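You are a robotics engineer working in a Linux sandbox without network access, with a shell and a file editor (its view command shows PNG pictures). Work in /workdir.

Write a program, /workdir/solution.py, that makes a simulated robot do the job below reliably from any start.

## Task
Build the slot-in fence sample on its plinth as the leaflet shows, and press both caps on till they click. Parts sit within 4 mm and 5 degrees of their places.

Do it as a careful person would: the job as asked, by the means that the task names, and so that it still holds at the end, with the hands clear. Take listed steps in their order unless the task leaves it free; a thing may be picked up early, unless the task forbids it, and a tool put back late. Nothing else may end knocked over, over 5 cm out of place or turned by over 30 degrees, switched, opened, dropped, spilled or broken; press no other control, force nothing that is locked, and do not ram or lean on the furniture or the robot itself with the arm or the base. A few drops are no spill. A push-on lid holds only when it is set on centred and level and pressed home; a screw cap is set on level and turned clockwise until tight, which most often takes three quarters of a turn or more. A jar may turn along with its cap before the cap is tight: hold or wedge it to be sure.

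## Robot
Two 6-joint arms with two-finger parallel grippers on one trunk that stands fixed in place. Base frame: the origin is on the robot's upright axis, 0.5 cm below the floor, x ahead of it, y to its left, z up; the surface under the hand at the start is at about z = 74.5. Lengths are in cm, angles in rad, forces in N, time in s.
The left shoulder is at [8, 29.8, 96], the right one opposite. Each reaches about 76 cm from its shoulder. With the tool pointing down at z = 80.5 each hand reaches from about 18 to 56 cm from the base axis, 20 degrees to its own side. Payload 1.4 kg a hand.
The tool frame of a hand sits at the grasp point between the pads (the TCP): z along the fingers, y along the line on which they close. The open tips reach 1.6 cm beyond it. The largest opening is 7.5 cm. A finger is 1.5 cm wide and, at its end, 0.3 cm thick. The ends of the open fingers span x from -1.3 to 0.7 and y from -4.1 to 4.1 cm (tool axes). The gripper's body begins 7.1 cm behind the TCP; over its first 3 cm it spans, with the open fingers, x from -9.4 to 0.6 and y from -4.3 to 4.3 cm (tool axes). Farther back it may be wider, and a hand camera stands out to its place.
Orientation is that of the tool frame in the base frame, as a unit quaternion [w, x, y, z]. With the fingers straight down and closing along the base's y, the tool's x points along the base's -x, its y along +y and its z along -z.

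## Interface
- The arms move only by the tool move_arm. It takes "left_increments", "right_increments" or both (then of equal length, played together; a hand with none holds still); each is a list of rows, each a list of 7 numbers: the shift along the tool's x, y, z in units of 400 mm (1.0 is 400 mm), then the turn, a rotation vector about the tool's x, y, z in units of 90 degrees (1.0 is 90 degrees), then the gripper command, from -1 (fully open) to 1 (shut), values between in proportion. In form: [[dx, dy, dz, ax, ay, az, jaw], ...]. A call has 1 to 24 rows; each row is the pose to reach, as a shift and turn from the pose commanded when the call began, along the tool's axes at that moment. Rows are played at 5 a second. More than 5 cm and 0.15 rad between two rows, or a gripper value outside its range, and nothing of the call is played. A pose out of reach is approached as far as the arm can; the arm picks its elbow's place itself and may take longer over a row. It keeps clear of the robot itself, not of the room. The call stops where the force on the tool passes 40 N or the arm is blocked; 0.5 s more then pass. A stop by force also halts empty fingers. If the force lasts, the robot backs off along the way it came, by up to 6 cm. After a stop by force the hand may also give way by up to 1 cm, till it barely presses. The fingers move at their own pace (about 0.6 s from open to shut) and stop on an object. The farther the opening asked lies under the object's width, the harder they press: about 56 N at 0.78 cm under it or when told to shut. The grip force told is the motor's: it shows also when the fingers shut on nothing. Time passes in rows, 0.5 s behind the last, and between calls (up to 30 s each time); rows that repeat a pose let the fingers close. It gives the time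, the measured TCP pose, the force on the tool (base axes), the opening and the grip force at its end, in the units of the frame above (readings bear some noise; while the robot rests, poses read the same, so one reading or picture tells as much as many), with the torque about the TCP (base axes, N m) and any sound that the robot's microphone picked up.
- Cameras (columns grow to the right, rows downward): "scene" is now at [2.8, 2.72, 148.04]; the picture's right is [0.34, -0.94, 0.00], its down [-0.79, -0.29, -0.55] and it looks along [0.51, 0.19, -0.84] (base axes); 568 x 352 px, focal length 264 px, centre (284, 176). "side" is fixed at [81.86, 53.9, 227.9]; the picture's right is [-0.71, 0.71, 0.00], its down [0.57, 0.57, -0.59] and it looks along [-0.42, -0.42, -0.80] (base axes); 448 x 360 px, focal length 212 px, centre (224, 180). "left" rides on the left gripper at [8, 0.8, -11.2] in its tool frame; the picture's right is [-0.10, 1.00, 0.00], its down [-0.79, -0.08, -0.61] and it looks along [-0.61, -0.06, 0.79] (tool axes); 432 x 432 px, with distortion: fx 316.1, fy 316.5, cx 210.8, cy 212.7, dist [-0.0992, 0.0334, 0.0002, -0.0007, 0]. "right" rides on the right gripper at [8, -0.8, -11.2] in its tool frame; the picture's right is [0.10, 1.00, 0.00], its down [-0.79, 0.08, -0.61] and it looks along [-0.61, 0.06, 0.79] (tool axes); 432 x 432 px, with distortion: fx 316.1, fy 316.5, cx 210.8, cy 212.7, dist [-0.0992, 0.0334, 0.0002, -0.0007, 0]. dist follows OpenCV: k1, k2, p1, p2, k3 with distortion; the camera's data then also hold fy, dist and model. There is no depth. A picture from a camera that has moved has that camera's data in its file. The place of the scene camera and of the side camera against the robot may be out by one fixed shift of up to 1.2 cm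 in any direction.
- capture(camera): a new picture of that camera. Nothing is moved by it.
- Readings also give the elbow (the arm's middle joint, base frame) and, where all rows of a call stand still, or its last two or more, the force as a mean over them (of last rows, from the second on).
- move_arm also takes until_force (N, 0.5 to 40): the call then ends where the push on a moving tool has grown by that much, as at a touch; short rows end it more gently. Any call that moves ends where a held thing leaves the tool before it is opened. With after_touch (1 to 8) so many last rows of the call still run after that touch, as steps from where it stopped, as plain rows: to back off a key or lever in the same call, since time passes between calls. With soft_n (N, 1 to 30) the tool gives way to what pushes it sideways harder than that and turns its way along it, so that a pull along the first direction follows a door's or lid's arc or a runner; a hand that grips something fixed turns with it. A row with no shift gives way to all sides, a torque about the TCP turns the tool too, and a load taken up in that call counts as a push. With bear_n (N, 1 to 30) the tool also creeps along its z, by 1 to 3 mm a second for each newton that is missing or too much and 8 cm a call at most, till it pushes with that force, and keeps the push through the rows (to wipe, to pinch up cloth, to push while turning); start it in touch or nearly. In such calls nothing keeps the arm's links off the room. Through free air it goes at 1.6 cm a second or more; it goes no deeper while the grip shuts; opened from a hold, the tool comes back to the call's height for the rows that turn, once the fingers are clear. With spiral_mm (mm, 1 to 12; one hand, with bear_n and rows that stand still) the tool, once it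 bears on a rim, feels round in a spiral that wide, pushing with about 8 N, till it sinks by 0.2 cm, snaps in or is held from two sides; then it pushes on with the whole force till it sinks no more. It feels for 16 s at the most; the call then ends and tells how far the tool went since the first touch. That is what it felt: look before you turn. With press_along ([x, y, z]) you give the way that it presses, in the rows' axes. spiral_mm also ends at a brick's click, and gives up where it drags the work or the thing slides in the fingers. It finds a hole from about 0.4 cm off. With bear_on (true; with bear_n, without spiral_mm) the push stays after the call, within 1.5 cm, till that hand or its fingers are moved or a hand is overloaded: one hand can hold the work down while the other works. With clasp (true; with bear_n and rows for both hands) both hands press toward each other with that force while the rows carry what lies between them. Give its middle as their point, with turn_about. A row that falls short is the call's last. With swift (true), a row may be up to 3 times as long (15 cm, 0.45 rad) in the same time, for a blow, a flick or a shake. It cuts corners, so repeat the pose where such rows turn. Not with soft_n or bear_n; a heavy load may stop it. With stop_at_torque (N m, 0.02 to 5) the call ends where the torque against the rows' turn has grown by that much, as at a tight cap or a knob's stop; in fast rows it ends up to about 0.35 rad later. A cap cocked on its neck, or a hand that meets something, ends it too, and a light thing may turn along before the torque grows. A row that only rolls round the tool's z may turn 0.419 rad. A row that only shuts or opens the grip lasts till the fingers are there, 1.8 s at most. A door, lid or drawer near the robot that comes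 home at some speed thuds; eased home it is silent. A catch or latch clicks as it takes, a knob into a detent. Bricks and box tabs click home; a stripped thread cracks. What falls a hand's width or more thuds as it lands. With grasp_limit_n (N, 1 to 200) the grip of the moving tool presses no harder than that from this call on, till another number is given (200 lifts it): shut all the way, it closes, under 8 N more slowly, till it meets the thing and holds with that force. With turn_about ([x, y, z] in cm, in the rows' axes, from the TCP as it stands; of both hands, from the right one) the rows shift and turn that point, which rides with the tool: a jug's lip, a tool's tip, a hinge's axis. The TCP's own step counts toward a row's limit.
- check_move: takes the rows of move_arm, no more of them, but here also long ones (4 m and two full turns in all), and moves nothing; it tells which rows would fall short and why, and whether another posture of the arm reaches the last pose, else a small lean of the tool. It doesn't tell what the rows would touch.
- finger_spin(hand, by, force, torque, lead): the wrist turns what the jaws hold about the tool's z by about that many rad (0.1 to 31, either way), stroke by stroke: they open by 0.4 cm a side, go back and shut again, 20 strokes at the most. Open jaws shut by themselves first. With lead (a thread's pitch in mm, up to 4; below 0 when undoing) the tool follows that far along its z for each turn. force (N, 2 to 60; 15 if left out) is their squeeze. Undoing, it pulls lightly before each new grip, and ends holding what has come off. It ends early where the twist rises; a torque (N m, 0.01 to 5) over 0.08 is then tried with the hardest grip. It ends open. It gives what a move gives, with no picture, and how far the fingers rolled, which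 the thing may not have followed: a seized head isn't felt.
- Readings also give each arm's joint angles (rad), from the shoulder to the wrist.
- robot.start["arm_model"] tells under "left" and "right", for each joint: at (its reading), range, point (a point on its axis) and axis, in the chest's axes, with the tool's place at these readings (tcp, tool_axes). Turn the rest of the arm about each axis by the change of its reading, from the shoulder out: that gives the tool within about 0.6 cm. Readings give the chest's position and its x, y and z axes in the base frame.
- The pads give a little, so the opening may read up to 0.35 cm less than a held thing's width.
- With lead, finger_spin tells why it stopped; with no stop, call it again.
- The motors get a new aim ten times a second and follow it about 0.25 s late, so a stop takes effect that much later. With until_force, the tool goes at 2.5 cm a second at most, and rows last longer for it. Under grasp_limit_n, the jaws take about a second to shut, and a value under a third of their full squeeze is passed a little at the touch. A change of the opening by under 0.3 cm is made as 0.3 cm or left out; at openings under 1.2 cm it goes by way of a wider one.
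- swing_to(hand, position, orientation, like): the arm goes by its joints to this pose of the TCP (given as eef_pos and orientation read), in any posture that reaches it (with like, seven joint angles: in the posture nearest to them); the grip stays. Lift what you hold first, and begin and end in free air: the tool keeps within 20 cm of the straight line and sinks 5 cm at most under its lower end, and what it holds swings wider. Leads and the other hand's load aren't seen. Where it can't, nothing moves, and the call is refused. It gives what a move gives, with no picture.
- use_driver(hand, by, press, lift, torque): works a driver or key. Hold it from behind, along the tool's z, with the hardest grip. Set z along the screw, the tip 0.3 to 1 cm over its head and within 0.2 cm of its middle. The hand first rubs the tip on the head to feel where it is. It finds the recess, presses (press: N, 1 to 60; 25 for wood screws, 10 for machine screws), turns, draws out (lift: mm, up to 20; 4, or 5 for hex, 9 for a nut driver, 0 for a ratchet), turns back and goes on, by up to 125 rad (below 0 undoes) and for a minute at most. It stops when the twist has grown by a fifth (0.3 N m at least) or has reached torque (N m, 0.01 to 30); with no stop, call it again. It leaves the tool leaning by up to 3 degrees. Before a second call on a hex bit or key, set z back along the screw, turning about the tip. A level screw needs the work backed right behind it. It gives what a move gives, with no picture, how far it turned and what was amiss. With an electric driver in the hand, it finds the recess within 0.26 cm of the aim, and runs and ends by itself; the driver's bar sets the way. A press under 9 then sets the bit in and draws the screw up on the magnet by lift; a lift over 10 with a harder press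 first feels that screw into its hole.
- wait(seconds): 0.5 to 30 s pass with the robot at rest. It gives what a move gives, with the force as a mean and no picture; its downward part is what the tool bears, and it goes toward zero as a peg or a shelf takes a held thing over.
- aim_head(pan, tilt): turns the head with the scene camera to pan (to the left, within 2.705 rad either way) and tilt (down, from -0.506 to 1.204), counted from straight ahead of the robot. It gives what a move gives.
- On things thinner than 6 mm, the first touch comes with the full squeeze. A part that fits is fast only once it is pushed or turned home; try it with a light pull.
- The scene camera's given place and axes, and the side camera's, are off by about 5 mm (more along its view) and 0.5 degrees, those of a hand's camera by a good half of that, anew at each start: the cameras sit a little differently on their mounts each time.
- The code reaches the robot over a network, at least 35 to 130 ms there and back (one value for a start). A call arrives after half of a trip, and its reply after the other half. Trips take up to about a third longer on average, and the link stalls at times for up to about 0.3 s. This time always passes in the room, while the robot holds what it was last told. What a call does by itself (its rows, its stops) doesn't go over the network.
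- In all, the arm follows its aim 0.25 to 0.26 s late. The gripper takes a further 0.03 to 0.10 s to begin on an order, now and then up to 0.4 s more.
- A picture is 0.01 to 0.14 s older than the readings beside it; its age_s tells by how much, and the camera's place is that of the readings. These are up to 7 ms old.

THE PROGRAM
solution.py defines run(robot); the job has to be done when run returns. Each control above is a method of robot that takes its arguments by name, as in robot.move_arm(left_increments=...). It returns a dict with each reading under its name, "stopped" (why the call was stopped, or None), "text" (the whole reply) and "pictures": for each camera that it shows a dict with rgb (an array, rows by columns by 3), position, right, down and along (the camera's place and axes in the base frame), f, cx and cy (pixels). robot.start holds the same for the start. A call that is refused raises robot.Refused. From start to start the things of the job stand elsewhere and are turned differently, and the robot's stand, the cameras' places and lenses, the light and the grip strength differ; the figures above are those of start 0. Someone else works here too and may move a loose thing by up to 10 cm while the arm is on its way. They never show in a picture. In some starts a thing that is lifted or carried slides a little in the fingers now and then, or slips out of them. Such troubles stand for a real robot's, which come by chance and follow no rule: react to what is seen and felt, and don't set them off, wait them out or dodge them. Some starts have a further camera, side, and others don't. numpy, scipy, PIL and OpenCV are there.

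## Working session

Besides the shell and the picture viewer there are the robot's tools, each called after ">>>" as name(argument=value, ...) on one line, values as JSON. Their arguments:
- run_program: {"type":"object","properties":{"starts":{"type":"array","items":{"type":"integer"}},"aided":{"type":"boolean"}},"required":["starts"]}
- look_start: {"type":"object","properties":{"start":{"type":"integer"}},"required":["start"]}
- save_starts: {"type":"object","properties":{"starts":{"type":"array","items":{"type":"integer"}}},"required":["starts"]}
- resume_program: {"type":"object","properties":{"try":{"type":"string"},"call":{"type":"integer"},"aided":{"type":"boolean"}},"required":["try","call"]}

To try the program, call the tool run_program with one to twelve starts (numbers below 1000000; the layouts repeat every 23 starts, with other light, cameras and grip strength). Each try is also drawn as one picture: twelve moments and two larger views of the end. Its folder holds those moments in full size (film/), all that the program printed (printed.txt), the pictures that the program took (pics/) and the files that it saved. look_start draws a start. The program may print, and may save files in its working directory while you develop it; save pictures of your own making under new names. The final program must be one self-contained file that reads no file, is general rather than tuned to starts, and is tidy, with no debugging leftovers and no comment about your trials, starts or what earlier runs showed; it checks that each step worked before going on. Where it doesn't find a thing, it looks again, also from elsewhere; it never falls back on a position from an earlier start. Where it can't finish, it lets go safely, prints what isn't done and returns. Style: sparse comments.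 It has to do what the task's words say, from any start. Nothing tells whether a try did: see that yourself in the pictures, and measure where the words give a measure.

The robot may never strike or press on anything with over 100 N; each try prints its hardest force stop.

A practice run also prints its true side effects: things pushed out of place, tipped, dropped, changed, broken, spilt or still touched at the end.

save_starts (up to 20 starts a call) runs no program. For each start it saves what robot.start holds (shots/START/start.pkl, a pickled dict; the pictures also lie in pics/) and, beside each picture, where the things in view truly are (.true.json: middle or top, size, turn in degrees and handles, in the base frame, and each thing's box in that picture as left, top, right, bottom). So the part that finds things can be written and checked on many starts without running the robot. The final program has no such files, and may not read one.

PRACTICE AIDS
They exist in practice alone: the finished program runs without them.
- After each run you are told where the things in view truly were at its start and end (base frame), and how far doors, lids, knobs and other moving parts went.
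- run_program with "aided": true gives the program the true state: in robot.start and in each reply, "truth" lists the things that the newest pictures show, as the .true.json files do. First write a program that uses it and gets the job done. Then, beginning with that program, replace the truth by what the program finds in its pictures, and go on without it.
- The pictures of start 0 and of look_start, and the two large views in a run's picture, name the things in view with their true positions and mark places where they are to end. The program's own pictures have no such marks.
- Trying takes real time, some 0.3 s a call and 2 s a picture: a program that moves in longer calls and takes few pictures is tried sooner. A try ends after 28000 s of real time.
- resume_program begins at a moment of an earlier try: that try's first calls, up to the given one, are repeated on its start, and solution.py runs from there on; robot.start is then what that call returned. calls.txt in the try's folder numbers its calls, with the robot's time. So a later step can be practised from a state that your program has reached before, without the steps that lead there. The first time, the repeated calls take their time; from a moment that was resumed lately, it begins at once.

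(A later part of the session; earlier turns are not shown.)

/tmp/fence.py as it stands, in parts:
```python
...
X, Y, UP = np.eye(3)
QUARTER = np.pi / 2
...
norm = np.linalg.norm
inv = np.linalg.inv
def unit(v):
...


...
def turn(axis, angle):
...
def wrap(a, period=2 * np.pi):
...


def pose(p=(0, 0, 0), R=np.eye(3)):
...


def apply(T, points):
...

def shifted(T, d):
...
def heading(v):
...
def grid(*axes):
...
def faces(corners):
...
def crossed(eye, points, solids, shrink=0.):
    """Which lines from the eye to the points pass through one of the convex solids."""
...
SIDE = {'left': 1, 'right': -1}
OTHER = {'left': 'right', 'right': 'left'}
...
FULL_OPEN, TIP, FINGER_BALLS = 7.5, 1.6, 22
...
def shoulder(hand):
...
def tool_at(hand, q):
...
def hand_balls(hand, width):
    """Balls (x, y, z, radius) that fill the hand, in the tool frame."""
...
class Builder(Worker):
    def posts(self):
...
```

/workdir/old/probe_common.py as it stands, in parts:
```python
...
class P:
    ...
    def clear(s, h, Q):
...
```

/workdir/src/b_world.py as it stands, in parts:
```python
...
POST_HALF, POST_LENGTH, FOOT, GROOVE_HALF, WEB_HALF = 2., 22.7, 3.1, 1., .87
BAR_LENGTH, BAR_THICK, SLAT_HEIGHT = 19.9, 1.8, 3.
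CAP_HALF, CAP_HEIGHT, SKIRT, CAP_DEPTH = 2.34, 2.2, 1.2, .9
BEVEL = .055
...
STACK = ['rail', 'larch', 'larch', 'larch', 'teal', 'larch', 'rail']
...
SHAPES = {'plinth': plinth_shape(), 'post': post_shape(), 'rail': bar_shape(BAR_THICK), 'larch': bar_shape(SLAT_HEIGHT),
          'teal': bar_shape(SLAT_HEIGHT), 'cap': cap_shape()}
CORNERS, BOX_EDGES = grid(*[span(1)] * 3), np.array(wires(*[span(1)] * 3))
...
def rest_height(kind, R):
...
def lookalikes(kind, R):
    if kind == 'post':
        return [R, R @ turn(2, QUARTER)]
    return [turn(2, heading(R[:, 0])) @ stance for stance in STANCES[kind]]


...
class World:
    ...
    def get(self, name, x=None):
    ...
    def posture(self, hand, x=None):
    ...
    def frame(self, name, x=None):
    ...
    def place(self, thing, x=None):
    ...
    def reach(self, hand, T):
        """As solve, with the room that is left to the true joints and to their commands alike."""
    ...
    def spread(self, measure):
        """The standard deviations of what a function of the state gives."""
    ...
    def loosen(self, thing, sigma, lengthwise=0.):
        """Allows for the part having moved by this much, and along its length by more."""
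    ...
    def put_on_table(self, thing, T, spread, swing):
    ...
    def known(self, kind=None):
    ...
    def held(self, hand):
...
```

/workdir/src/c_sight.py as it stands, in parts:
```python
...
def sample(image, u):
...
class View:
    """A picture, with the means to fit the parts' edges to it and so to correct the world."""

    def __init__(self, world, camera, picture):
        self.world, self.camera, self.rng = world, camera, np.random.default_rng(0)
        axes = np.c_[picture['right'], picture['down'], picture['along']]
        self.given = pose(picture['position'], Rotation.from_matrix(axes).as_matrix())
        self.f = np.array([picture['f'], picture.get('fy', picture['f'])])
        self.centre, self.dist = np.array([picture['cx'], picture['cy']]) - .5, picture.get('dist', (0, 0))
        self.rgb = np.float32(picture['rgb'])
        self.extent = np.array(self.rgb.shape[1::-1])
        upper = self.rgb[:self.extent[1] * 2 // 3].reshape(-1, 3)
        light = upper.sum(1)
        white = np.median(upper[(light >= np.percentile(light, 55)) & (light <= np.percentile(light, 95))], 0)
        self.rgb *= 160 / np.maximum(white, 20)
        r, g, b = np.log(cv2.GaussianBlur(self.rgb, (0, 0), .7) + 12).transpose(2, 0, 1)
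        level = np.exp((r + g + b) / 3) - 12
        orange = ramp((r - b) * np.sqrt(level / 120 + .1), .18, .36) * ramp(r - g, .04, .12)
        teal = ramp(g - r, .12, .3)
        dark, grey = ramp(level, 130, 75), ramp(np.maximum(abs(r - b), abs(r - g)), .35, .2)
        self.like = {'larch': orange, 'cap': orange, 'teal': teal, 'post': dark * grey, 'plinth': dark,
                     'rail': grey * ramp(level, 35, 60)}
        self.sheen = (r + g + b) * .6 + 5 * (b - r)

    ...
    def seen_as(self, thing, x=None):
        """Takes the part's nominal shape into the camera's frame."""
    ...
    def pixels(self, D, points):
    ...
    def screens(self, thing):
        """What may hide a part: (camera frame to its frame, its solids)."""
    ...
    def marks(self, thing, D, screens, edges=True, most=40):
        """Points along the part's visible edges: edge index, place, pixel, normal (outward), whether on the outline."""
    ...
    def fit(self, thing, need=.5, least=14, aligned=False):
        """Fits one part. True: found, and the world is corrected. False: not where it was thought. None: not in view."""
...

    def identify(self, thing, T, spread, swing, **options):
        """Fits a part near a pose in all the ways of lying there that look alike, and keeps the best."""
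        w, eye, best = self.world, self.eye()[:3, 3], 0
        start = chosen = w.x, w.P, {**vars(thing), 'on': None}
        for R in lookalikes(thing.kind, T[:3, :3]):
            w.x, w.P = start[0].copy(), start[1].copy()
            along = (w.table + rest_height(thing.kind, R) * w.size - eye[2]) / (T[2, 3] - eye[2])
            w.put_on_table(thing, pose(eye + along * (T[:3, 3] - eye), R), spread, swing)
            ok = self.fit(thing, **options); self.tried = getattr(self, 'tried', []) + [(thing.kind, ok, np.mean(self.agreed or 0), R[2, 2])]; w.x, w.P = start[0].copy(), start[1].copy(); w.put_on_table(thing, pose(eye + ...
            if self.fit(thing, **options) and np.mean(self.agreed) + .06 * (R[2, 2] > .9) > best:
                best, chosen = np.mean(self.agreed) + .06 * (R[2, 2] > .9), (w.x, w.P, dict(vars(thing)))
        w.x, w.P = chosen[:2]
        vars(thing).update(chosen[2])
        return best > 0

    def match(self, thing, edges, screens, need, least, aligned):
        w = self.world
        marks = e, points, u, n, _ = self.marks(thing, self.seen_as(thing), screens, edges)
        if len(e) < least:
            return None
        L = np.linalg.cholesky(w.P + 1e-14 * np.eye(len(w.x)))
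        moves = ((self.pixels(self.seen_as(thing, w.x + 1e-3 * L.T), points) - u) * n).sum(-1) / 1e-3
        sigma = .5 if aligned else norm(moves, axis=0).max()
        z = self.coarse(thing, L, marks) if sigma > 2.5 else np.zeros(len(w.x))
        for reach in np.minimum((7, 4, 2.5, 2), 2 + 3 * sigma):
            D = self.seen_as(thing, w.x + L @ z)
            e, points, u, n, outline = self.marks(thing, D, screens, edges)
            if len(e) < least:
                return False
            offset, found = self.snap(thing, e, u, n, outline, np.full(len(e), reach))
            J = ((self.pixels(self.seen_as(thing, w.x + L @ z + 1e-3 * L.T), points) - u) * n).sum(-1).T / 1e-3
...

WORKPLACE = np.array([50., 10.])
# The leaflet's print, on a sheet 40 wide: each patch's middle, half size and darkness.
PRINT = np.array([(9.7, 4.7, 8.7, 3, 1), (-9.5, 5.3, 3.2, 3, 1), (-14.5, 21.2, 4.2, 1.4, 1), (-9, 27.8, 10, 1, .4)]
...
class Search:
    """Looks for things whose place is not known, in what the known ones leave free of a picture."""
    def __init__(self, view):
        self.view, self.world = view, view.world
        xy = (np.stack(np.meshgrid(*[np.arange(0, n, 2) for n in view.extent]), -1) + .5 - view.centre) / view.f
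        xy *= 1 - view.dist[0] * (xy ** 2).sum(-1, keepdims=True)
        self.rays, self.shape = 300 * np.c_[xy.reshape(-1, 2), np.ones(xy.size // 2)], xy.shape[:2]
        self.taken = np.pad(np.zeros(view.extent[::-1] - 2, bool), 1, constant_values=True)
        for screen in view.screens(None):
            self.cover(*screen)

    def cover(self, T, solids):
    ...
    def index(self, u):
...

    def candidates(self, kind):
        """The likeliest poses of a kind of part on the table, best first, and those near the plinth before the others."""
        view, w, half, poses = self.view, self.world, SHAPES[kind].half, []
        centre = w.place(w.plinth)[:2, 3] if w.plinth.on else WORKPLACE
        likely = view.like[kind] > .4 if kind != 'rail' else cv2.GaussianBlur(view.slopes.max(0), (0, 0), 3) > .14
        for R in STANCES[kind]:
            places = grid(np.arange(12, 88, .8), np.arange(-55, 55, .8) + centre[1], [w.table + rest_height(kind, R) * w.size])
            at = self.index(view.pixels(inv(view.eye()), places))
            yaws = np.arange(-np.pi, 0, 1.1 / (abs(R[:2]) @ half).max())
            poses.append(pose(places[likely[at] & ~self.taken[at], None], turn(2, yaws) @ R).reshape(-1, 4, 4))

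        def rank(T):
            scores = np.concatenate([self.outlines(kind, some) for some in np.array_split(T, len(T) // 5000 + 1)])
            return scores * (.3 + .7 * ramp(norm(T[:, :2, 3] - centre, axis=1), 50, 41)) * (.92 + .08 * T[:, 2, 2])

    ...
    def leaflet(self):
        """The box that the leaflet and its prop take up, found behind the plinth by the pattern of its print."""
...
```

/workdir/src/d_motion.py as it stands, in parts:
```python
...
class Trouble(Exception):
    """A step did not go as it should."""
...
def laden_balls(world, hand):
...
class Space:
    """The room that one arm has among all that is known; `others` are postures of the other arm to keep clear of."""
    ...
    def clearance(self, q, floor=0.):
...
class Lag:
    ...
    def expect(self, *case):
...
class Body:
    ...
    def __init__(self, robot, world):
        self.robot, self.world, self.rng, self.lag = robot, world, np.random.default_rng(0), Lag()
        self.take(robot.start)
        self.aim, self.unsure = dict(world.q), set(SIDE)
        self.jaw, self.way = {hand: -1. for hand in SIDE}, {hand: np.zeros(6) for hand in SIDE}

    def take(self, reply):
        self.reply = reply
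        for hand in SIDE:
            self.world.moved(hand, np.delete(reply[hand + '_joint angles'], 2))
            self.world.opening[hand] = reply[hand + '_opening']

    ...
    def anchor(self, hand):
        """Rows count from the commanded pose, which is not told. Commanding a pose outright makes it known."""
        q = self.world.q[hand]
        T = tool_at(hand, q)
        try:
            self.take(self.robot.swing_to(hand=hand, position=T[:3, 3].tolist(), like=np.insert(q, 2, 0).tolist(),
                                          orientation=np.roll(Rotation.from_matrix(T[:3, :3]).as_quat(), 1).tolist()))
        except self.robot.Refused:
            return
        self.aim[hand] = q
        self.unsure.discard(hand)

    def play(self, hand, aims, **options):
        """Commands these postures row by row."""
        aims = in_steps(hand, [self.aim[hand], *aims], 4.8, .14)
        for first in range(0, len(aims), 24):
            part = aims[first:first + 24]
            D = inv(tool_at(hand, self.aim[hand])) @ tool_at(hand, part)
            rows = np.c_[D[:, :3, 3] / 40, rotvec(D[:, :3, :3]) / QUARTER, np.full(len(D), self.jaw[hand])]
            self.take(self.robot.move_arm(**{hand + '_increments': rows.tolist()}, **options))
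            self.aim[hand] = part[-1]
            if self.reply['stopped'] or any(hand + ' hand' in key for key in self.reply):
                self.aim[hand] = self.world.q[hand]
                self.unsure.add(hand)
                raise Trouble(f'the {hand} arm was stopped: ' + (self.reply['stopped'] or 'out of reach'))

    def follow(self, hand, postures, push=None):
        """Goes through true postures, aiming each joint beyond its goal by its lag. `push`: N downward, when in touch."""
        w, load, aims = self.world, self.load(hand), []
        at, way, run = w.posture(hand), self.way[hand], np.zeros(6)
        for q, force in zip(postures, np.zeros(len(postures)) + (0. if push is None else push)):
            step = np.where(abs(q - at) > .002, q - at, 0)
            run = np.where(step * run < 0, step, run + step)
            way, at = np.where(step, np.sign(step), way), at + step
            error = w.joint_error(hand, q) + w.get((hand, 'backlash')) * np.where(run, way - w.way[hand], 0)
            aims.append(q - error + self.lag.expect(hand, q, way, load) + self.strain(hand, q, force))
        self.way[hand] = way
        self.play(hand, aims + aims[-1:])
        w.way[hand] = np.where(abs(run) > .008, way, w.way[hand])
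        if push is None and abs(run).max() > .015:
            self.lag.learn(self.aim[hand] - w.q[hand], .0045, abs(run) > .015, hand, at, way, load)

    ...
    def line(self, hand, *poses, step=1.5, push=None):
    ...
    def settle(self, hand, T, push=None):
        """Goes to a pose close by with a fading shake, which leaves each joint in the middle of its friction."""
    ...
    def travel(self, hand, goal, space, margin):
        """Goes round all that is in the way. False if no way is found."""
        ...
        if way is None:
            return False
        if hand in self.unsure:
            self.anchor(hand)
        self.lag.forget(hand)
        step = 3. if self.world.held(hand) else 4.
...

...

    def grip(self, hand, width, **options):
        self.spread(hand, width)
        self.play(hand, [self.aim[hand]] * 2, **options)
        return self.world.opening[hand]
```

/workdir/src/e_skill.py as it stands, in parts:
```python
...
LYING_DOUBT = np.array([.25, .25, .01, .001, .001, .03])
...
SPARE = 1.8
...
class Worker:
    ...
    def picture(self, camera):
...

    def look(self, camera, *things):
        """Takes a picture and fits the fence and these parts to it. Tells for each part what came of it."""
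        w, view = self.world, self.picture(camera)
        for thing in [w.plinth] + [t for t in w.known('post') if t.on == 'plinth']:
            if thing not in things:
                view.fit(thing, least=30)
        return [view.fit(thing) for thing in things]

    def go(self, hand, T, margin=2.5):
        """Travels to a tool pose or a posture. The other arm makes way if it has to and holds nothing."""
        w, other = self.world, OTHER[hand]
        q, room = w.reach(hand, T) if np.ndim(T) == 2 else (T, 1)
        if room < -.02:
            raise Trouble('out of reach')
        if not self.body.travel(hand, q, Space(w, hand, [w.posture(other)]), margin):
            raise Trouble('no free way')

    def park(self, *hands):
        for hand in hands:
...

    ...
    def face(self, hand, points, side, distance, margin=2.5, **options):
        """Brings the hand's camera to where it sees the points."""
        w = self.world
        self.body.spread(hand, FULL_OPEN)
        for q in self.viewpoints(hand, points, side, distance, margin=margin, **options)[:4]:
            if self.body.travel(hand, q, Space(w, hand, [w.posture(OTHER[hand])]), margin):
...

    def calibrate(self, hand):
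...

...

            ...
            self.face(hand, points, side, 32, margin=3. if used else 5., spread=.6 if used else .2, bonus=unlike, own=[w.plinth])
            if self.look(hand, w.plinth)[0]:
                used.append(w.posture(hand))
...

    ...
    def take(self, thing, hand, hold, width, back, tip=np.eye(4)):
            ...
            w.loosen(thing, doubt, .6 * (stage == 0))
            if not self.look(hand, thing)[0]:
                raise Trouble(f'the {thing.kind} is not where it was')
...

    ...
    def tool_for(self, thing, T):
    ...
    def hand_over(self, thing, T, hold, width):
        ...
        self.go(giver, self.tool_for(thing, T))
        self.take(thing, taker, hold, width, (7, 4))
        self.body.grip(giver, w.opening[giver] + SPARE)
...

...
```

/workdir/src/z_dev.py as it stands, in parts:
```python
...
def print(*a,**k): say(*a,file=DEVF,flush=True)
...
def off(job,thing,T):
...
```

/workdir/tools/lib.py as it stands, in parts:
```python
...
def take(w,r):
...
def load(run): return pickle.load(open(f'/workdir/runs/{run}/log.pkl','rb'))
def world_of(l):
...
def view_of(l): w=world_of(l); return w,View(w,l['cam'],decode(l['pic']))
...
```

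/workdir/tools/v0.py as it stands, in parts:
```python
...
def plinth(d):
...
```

```bash
cd /workdir; python - <<'EOF'
s=open('src/c_sight.py').read()
s=s.replace('''        vars(thing).update(chosen[2])
        return best > 0
''','''        vars(thing).update(chosen[2])
        if best and thing.kind == 'post' and self.grooves(thing) < 0:
            thing.at = thing.at @ pose(R=turn(2, QUARTER))
        return best > 0

    def grooves(self, post):
        """Above 0 if the post's grooved sides show a stripe and its flat sides none, below 0 if it is the other way."""
        total, level = 0., np.log(self.rgb.mean(-1) + 12)
        for k in range(4):
            D = self.seen_as(post) @ pose(R=turn(2, k * QUARTER))
            for x, z, normal in [(1.45, POST_LENGTH / 2, UP)] * 2 + [(POST_HALF, z, X) for z in (-3, 3, 9)]:
                a, b, c = sample(level, self.pixels(D, grid([x], (-1.45, 0, 1.45), [z])))[:, 0]
                facing = unit(inv(D)[:3, 3] - [x, 0, z]) @ normal > .25
                total += (-1) ** k * facing * (abs(a - c) < .25) * (min(abs(b - a), abs(b - c), .4) - .12)
        self.groove = total  # DEV
        return total
''')
open('src/c_sight.py','w').write(s)
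s=open('src/b_world.py').read()
s=s.replace("        return [R, R @ turn(2, QUARTER)]","        return [turn(2, a) @ R for a in ((0, .5, -.5) if R[2, 2] > .5 else (0, np.pi))]")
open('src/b_world.py','w').write(s)
EOF
cd tools; export OMP_NUM_THREADS=1; cat > d4.py <<'EOF'
from lib import *
D=pickle.load(open('det.pkl','rb')); R={}
for k in sorted(D)[int(sys.argv[1])::2]:
  out=[]
  for l in D[k][1:]:
    w0,v=view_of(l); w1=world_of(D[k][-1])
    for i,t1 in enumerate(w1.things):
        if t1.kind!='post' or not t1.on: continue
        w,v=view_of(l); t=w.things[i]; Dm=v.seen_as(t); e,p,*_=v.marks(t,Dm,v.screens(t),t.shape.ends)
        if (p[:,2]>11).sum()<14: continue
        T=w1.place(t1); v.identify(t,T@pose([.3,.3,0],turn(2,.3)),.8,.3)
        out.append('%s %.2f %.0f'%(l['cam'][0],v.groove,np.degrees(wrap(heading(w.place(t)[:,0])-heading(T[:,0]),np.pi))) if t.on else 'X')
  print(k,' | '.join(out))
EOF
python d4.py 0 & python d4.py 1; wait
```

```text
17 s 1.40 -2 | l 1.86 6 | r 1.82 1
19 s 0.42 6 | s 0.85 -5 | r 1.84 0
21 
23 s -1.55 -0 | l 1.84 0 | r 2.39 -0
25 s 1.16 -8 | r 1.11 -2
27 s 0.88 -7 | l 2.66 -0
29 s -0.56 -75 | s 1.23 -5 | l 1.51 7 | r 0.60 2
31 r 1.83 -2
33 
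35 r 1.47 -2
37 l 2.41 -0 | r 1.92 -2
16 s 0.32 -14
18 l 1.78 4 | r 2.72 -0
20 s 0.77 11 | s 1.71 0 | l 1.80 -0
22 s -0.94 2 | s -0.42 76 | r 1.90 -2
24 s 0.56 -8 | r 1.81 4
26 s 2.42 -0 | s 1.08 -2 | l -0.72 0
28 l 1.89 0
30 l 1.60 0 | r 1.22 0
32 s 1.64 3 | l 1.69 0 | r 1.43 -0
34 s -0.01 -81 | r 1.88 -5
36 l 1.73 -1 | r 0.22 -1
38 l 1.84 -0 | r 1.74 0
```

```bash
cd /workdir; python - <<'EOF'
s=open('src/c_sight.py').read()
old=s[s.index("    def __init__(self, world, camera, picture):"):s.index("        self.extent =")]
s=s.replace(old,'''    def __init__(self, world, camera, picture, scale=1.):
        self.world, self.camera, self.picture, self.rng = world, camera, picture, np.random.default_rng(0)
        axes = np.c_[picture['right'], picture['down'], picture['along']]
        self.given = pose(picture['position'], Rotation.from_matrix(axes).as_matrix())
        self.f = scale * np.array([picture['f'], picture.get('fy', picture['f'])])
        self.centre, self.dist = scale * np.array([picture['cx'], picture['cy']]) - .5, picture.get('dist', (0, 0))
        self.rgb = cv2.resize(np.float32(picture['rgb']), None, fx=scale, fy=scale, interpolation=cv2.INTER_AREA)
''')
s=s.replace('''        self.view, self.world = view, view.world
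''','''        view = View(view.world, view.camera, view.picture, .5) if view.camera in SIDE else view
        self.view, self.world = view, view.world
''')
s=s.replace('''    def candidates(self, kind):
        """The likeliest poses of a kind of part on the table, best first, and those near the plinth before the others."""
        view, w, half, poses = self.view, self.world, SHAPES[kind].half, []
        centre = w.place(w.plinth)[:2, 3] if w.plinth.on else WORKPLACE
''','''    def candidates(self, kind, centre, reach):
        """The likeliest poses of a kind of part on the table round a place, best first, but the outlying ones last."""
        view, w, half, poses = self.view, self.world, SHAPES[kind].half, []
        xs, ys = np.arange(-reach, reach, .8) + centre[:2, None]
''').replace("places = grid(np.arange(12, 88, .8), np.arange(-55, 55, .8) + centre[1], [","places = grid(xs[abs(xs - 50) < 40], ys, [").replace("T[:, :2, 3] - centre,","T[:, :2, 3] - centre[:2],").replace("WORKPLACE = np.array([50., 10.])\n","")
open('src/c_sight.py','w').write(s)

s=open('src/d_motion.py').read()
s=s.replace("        self.take(robot.start)\n","        self.clicks = 0\n        self.take(robot.start)\n")
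s=s.replace("        self.reply = reply\n","        self.reply = reply\n        self.clicks += any(sound in str(reply.get('heard')) for sound in ('snap', 'click'))\n")
old=s[s.index("            self.take(self.robot.move_arm("):s.index("    def follow(")]
s=s.replace(old,'''            try:
                self.take(self.robot.move_arm(**{hand + '_increments': rows.tolist()}))
            except self.robot.Refused as refusal:
                raise Trouble(f'a move was refused: {refusal}')
            self.aim[hand] = part[-1]
            if self.reply['stopped'] or any(hand + ' hand' in key for key in self.reply):
                self.aim[hand] = self.world.q[hand]
                self.unsure.add(hand)
                raise Trouble(f'the {hand} arm was stopped: ' + (self.reply['stopped'] or 'out of reach'))
            if any(self.emptied(either) for either in SIDE):
                raise Trouble('a part has slipped out')

    def emptied(self, hand):
        return self.world.held(hand) and self.world.opening[hand] < 1.

''').replace("def play(self, hand, aims, **options):","def play(self, hand, aims):").replace("def grip(self, hand, width, **options):","def grip(self, hand, width):").replace("[self.aim[hand]] * 2, **options)","[self.aim[hand]] * 2)")
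s=s.replace('''        if hand in self.unsure:
            self.anchor(hand)
        self.lag.forget''','''        self.anchor(hand)
        self.lag.forget''').replace('''        q = self.world.q[hand]
        T = tool_at(hand, q)
        try:''','''        if hand not in self.unsure:
            return
        q = self.world.q[hand] + self.lag.expect(hand, self.world.q[hand], np.zeros(6), self.load(hand))
        T = tool_at(hand, q)
        try:''')
open('src/d_motion.py','w').write(s)

s=open('src/e_skill.py').read()
s=s.replace('''        for thing in [w.plinth] + [t for t in w.known('post') if t.on == 'plinth']:
            if thing not in things:
                view.fit(thing, least=30)
        return [view.fit(thing) for thing in things]
''','''        w.loosen(w.plinth, [.02, .02, 0, 0, 0, .0005])
        for thing in w.known('plinth') + [t for t in w.known('post') if t.on == 'plinth']:
            if thing is not but:
                view.fit(thing, least=30)
        return view
''').replace('''    def look(self, camera, *things):
        """Takes a picture and fits the fence and these parts to it. Tells for each part what came of it."""
''','''    def look(self, camera, thing):
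        return self.glance(camera, thing).fit(thing)

    def glance(self, camera, but=None):
        """Takes a picture and gets its bearings from the plinth and its posts."""
''').replace("self.look(hand, w.plinth)[0]","self.look(hand, w.plinth)").replace("self.look(hand, thing)[0]","self.look(hand, thing)")
old=s[s.index("    def go(self"):s.index("    def park(")]
s=s.replace(old,'''    def go(self, hand, T, margin=2.5):
        """Travels to a tool pose or a posture."""
        w, space = self.world, Space(self.world, hand, [self.world.posture(OTHER[hand])])
        q, room = w.reach(hand, T) if np.ndim(T) == 2 else (T, 1)
        if room < -.02 or space.clearance(q) < -.7 or not self.body.travel(hand, q, space, margin):
            print('go', hand, room, space.clearance(q), space.clearance(w.posture(hand)))  # DEV
            raise Trouble(f'the {hand} arm finds no free way')

''')
s=s.replace("self.take(thing, taker, hold, width, (7, 4))","self.take(thing, taker, hold @ pose(.4 * UP * (thing.kind != 'cap')), width, (7, 4))")
s=s.replace("        self.body.spread(hand, FULL_OPEN)\n        for q in self.viewpoints","        if not w.held(hand):\n            self.body.spread(hand, FULL_OPEN)\n        for q in self.viewpoints")
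open('src/e_skill.py','w').write(s)
s=open('src/b_world.py').read()
s=s.replace("2.34, 2.2, 1.2, .9","2.34, 2.2, 1.2, .78")
open('src/b_world.py','w').write(s)
EOF
cat > src/f_find.py <<'EOF'
# ---------------------------------------------------------------- keeping track of the parts

WORKPLACE = np.array([50., 10.])
SWEEP = grid((48, 28, 66), (35, -15, 10, 55))


def nearer_hand(point):
    return 'left' if point[1] > 5 else 'right'


class Keeper(Worker):
    def __init__(self, robot):
        super().__init__(robot)
        self.ruled_out = []

    def loose(self, kind=None):
        return [t for t in self.world.known(kind) if t.on == 'table']

    def missing(self, kind=None):
        return [t for t in self.world.things if not t.on and kind in (None, t.kind)]

    def seek(self, view):
        """Searches a picture for all that is missing."""
        w, search = self.world, Search(view)
        for kind in ('plinth', 'post', 'teal', 'larch', 'cap', 'rail'):
            centre = w.place(w.plinth)[:2, 3] if w.plinth.on else WORKPLACE
            for T in search.candidates(kind, centre, 55) if self.missing(kind) else ():
                if any((camera, k) == (view.camera, kind) and norm(p - T[:3, 3]) < 3 for camera, k, p in self.ruled_out):
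                    continue
                thing = self.missing(kind)[0]
                if view.identify(thing, T):
                    search.cover(inv(view.seen_as(thing)), thing.shape.solids)
                print('  seek', kind, T[:3, 3], '%.2f' % search.score, thing.on, thing.on and w.place(thing)[2, :3])  # DEV
                if not self.missing(kind):
                    break
            if not w.plinth.on:
                return
            if kind == 'post':
                w.fixtures += [search.leaflet()] if len(w.fixtures) < 3 else []
                T, half = w.fixtures[2]
                search.cover(inv(T) @ view.eye(), [faces(CORNERS * half)])

    def survey(self):
        """With the arms out of the way, checks that nothing has been moved, and looks for whatever has."""
        w = self.world
        self.park(*SIDE)
        view, belief = self.picture('scene'), (w.x, w.P)
        for thing in self.loose():
            w.P = w.P.copy()
            w.loosen(thing, LYING_DOUBT * [1, 1, 1, 1, 1, .5])
            gone = view.fit(thing, least=12) is False
            w.x, w.P = belief
            if gone:
                print('GONE', thing.kind, w.place(thing)[:3, 3])  # DEV
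                thing.on = None
        if self.missing():
            self.seek(view)

    def sweep(self):
        """Looks over the table with the hands' cameras, from above all that may stand there, till nothing is missing."""
        w = self.world
        for x, y in SWEEP:
            hand, points = nearer_hand((x, y)), grid((x - 9, x + 9), (y - 14, y, y + 14), [w.table])
            if not self.missing() or w.held(hand):
                continue
            self.park(OTHER[hand])
            self.face(hand, points, unit(shoulder(hand) - points.mean(0)) + 1.5 * UP, 42, margin=4.,
                      bonus=lambda Q: .3 * np.minimum(tool_at(hand, Q)[:, 2, 3] - w.table - 28, 0))
            self.seek(self.glance(hand))

    def inspect(self, thing):
        """Finds a loose part afresh from close by, and checks its neighbours."""
        w, T = self.world, self.world.place(thing)
        hand, half = nearer_hand(T[:3, 3]), thing.shape.half * w.size
        side = unit(shoulder(hand) - T[:3, 3]) + UP
        self.face(hand, apply(T, CORNERS * (half + 1.5)), side, 20 + half.max(), own=[thing], spread=.25)
        view, thing.on = self.glance(hand), None
        if not any(view.identify(thing, T) for T in Search(view).candidates(thing.kind, T[:3, 3], 5)):
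            self.ruled_out.append((thing.found_by, thing.kind, T[:3, 3]))
            self.seek(view)
            raise Trouble(f'the {thing.kind} is not where it was thought')
        print('inspect', thing.kind, off(self, thing, T), getattr(view, 'groove', ''))  # DEV
        for other in self.loose():
            if other not in (thing, w.plinth):
                view.fit(other, need=.65, least=30)

    def put_down(self, thing):
        """Lays a held part on a free spot before the plinth."""
        w, rng, hand, n = self.world, self.rng, thing.on, 3000
        R = turn(2, rng.uniform(-np.pi, np.pi, n)) @ turn(0, rng.integers(4, size=n) * QUARTER * (thing.kind in STACK))
        T = pose(apply(w.place(w.plinth), rng.uniform([-25, -26, 0], [32, -11, 0], (n, 3))), R)
        T[:, 2, 3] += abs(R[:, 2]) @ thing.shape.half * w.size
        Q, room = w.reach(hand, self.tool_for(thing, np.array([T, shifted(T, 6 * UP)])))
        space = Space(w, hand, balls=np.r_[laden_balls(w, hand), hand_balls(hand, w.opening[hand] + SPARE)])
        score = np.minimum(space.clearance(Q[0], 5.), 3) + 10 * np.minimum(room.min(0), .3) + .5 * abs(R[:, 2, 2])
        score -= 5 * (Space(w, hand, balls=hand_balls(hand, w.opening[hand] + SPARE)).clearance(Q[0]) < 0)
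        T = T[score.argmax()]
        self.park(OTHER[hand])
        self.go(hand, self.tool_for(thing, shifted(T, 4 * UP)), 1.5)
        self.body.line(hand, self.tool_for(thing, T), step=.8, push=1.5)
        w.put_on_table(thing, T, .5, .1)
        self.let_go(hand)

    def let_go(self, hand):
        w, T = self.world, self.world.frame(hand)
        self.body.grip(hand, w.opening[hand] + SPARE)
        ways = [T @ pose(-6 * UP), T @ pose(-4 * UP), shifted(T, 4 * UP)]
        self.body.line(hand, next((way for way in ways if w.reach(hand, way)[1] > 0), T), step=2.)

    def recover(self):
        """After a mishap, finds out what the hands still hold and draws them clear."""
        w, body = self.world, self.body
        body.take(self.robot.wait(seconds=1.5))
        for hand in SIDE:
            if body.emptied(hand):
                w.held(hand).on = None
        for hand in sorted(SIDE, key=lambda hand: bool(w.held(hand))):
            body.anchor(hand)
            if not w.held(hand) and Space(w, hand, [w.posture(OTHER[hand])]).clearance(w.posture(hand)) < 2:
                self.let_go(hand)
            T = w.frame(hand)
            for height in np.arange(1.3, 25, 1.3):
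                if not w.held(hand) or Space(w, hand).clearance(w.posture(hand)) > .7:
                    break
                body.settle(hand, shifted(T, height * UP), push=0.)


EOF
python - <<'EOF'
import re
s=open('/workdir/src/c_sight.py').read()
old=s[s.index("    def identify("):s.index("    def grooves(")]
s=s.replace(old,'''    def identify(self, thing, T):
        """Fits a part where a search has found it, in all the ways of lying there that look alike, and keeps the best."""
        w, eye, best = self.world, self.eye()[:3, 3], 0
        start = chosen = w.x, w.P, dict(vars(thing))
        for R in lookalikes(thing.kind, T[:3, :3]):
            w.x, w.P = start[0].copy(), start[1].copy()
            along = (w.table + rest_height(thing.kind, R) * w.size - eye[2]) / (T[2, 3] - eye[2])
            w.put_on_table(thing, pose(eye + along * (T[:3, 3] - eye), R), 2., .3 if thing.kind in ('post', 'cap') else .05)
            if self.fit(thing, least=10, aligned=thing.kind in STACK) and np.mean(self.agreed) + .05 * R[2, 2] > best:
                best, chosen = np.mean(self.agreed) + .05 * R[2, 2], (w.x, w.P, dict(vars(thing), found_by=self.camera))
        w.x, w.P = chosen[:2]
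        vars(thing).update(chosen[2])
        if best and thing.kind == 'post' and self.grooves(thing) < 0:
            thing.at = thing.at @ pose(R=turn(2, QUARTER))
        return best > 0

''').replace("sigma = .5 if aligned else","sigma = (1. if self.camera in SIDE else .5) if aligned else")
open('/workdir/src/c_sight.py','w').write(s)
EOF
cd tools; export OMP_NUM_THREADS=1; cat > d4.py <<'EOF'
from lib import *
D=pickle.load(open('det.pkl','rb')); R={}; t0=time.time(); n=0
for k in sorted(D)[int(sys.argv[1])::2]:
  out=[]
  for j,l in enumerate(D[k][2:]):
    w0,v=view_of(l); w1=world_of(D[k][-1])
    for i,t1 in enumerate(w1.things):
        if i==0 or not t1.on: continue
        t=w0.things[i]; Dm=v.seen_as(t); P=CORNERS*t.shape.half; u=v.pixels(Dm,P)
        if u.min()<5 or (u>v.extent-5).any() or any(crossed(T[:3,3],apply(T@Dm,P),s).sum()>1 for T,s in v.screens(t)): continue
        w,v2=view_of(l); t=w.things[i]; T=w1.place(t1); t.on=None; S=Search(v2); n+=1
        ok=any(v2.identify(t,T) for T in S.candidates(t.kind,T[:3,3],5))
        if ok: E=inv(T)@w.place(t); a=abs(np.degrees(wrap(heading(E[:,0]),QUARTER if t.kind=='cap' else np.pi)))
        out.append(t.kind[0]+('%d'%(100*S.score)+('<%d: %.1f %.1f %.0f%s>'%(j,E[0,3],E[1,3],a,'F'*int(E[2,2]<.9)) if norm(E[:2,3])>.8 or a>6 or E[2,2]<.9 else '') if ok else 'X%d'%j))
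  print(k,' '.join(out))
print((time.time()-t0)/n)
EOF
python d4.py 0 & python d4.py 1; wait
```

```text
17 p69<0: 0.6 -0.4 6> r38 t86 l74 r32<1: 2.0 0.5 1> c87 p72 l82 r43 rX4 c86 c84
19 t81 l81 r51 l79 t67 l45 p63 c83 r76 t84 c82 c82
21 r45 t87 l73 l81 rX2 c84 r75<4: -1.4 0.1 0> l70<4: -0.8 -0.6 0> t72<4: -1.1 0.2 0> l53<4: -1.1 0.2 0> c88 c82
23 p70 t62 p74 l72 r33 l70 c70 c90 r64 t82 c84 c87
25 t78 l59 r48 t54 l43 c72 l46 l78 r51 l80 t69 c82 c87
27 p74 rX0 t84 l78 r66<1: 1.0 -2.3 0> t40<1: -0.2 -0.8 0> l30<1: -0.2 -0.9 0> c79<1: 0.1 -0.9 0> c78<1: -0.8 -0.5 0> l76 rX2 l74 c82 r70<4: -1.0 -0.9 0> lX4 c77 c80
29 p51<0: -3.0 1.9 44> r32 t56 c92 l81 r78 l73 c91 c88
31 rX0 l73 r34<1: -1.9 -0.0 1> l65 t47 p73 l82 l84 c80 c81
33 t89 l71 l73 r61<3: 1.4 -0.4 0> l77 r73<4: -0.8 0.1 0> c81 c88
35 l78 l73 p77 l48 l76 r41 c76 c81 r81 t85<4: -0.7 0.4 0> l74 c87 c82
37 p59 r43<1: -1.6 -0.3 1> l79 p65 c87 c88 c86
0.3950200672149658
16 r57 t88 l69 l70 l81 lX3 r39<3: 0.9 -0.2 0> c76 c83 c88
18 p55 l83 l81 c84 p72 l82 r39 c85 r68 t91 c85 c80
20 p67 t78 l53 r58<1: -1.0 -0.6 0> l64 c90 l56 t74 l49 c86 c86
22 l31 p75 c74 r69 c90 c83
24 r30 l60 l76 rX1 c89 c85 p55 r41 c66 l61 l72 c89 c84
26 t75 l66
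28 p44 r64 t68 l48 c88 c89 r71<3: -1.1 -0.2 0> l74 c89 c83
30 p67 t86 l76 l84 lX1 p71 l77 r28<2: 1.6 0.1 0> l77 r54 c58 r83 c86 c85
32 p64 r40 l77 c83 p77 c84 c73
34 l77<0: -0.8 -0.3 0> l84 c85 p58 l79 c83 r69 lX4 c82 c83
36 p60 l79 l74 l74 r34 c85 c87 r72 l31 t88 l75 c82 c79
38 l83 t80 l80 r31 c88 p74 l85 rX2 l81 rX3 c88 c91 c86
0.41152878044065366
```

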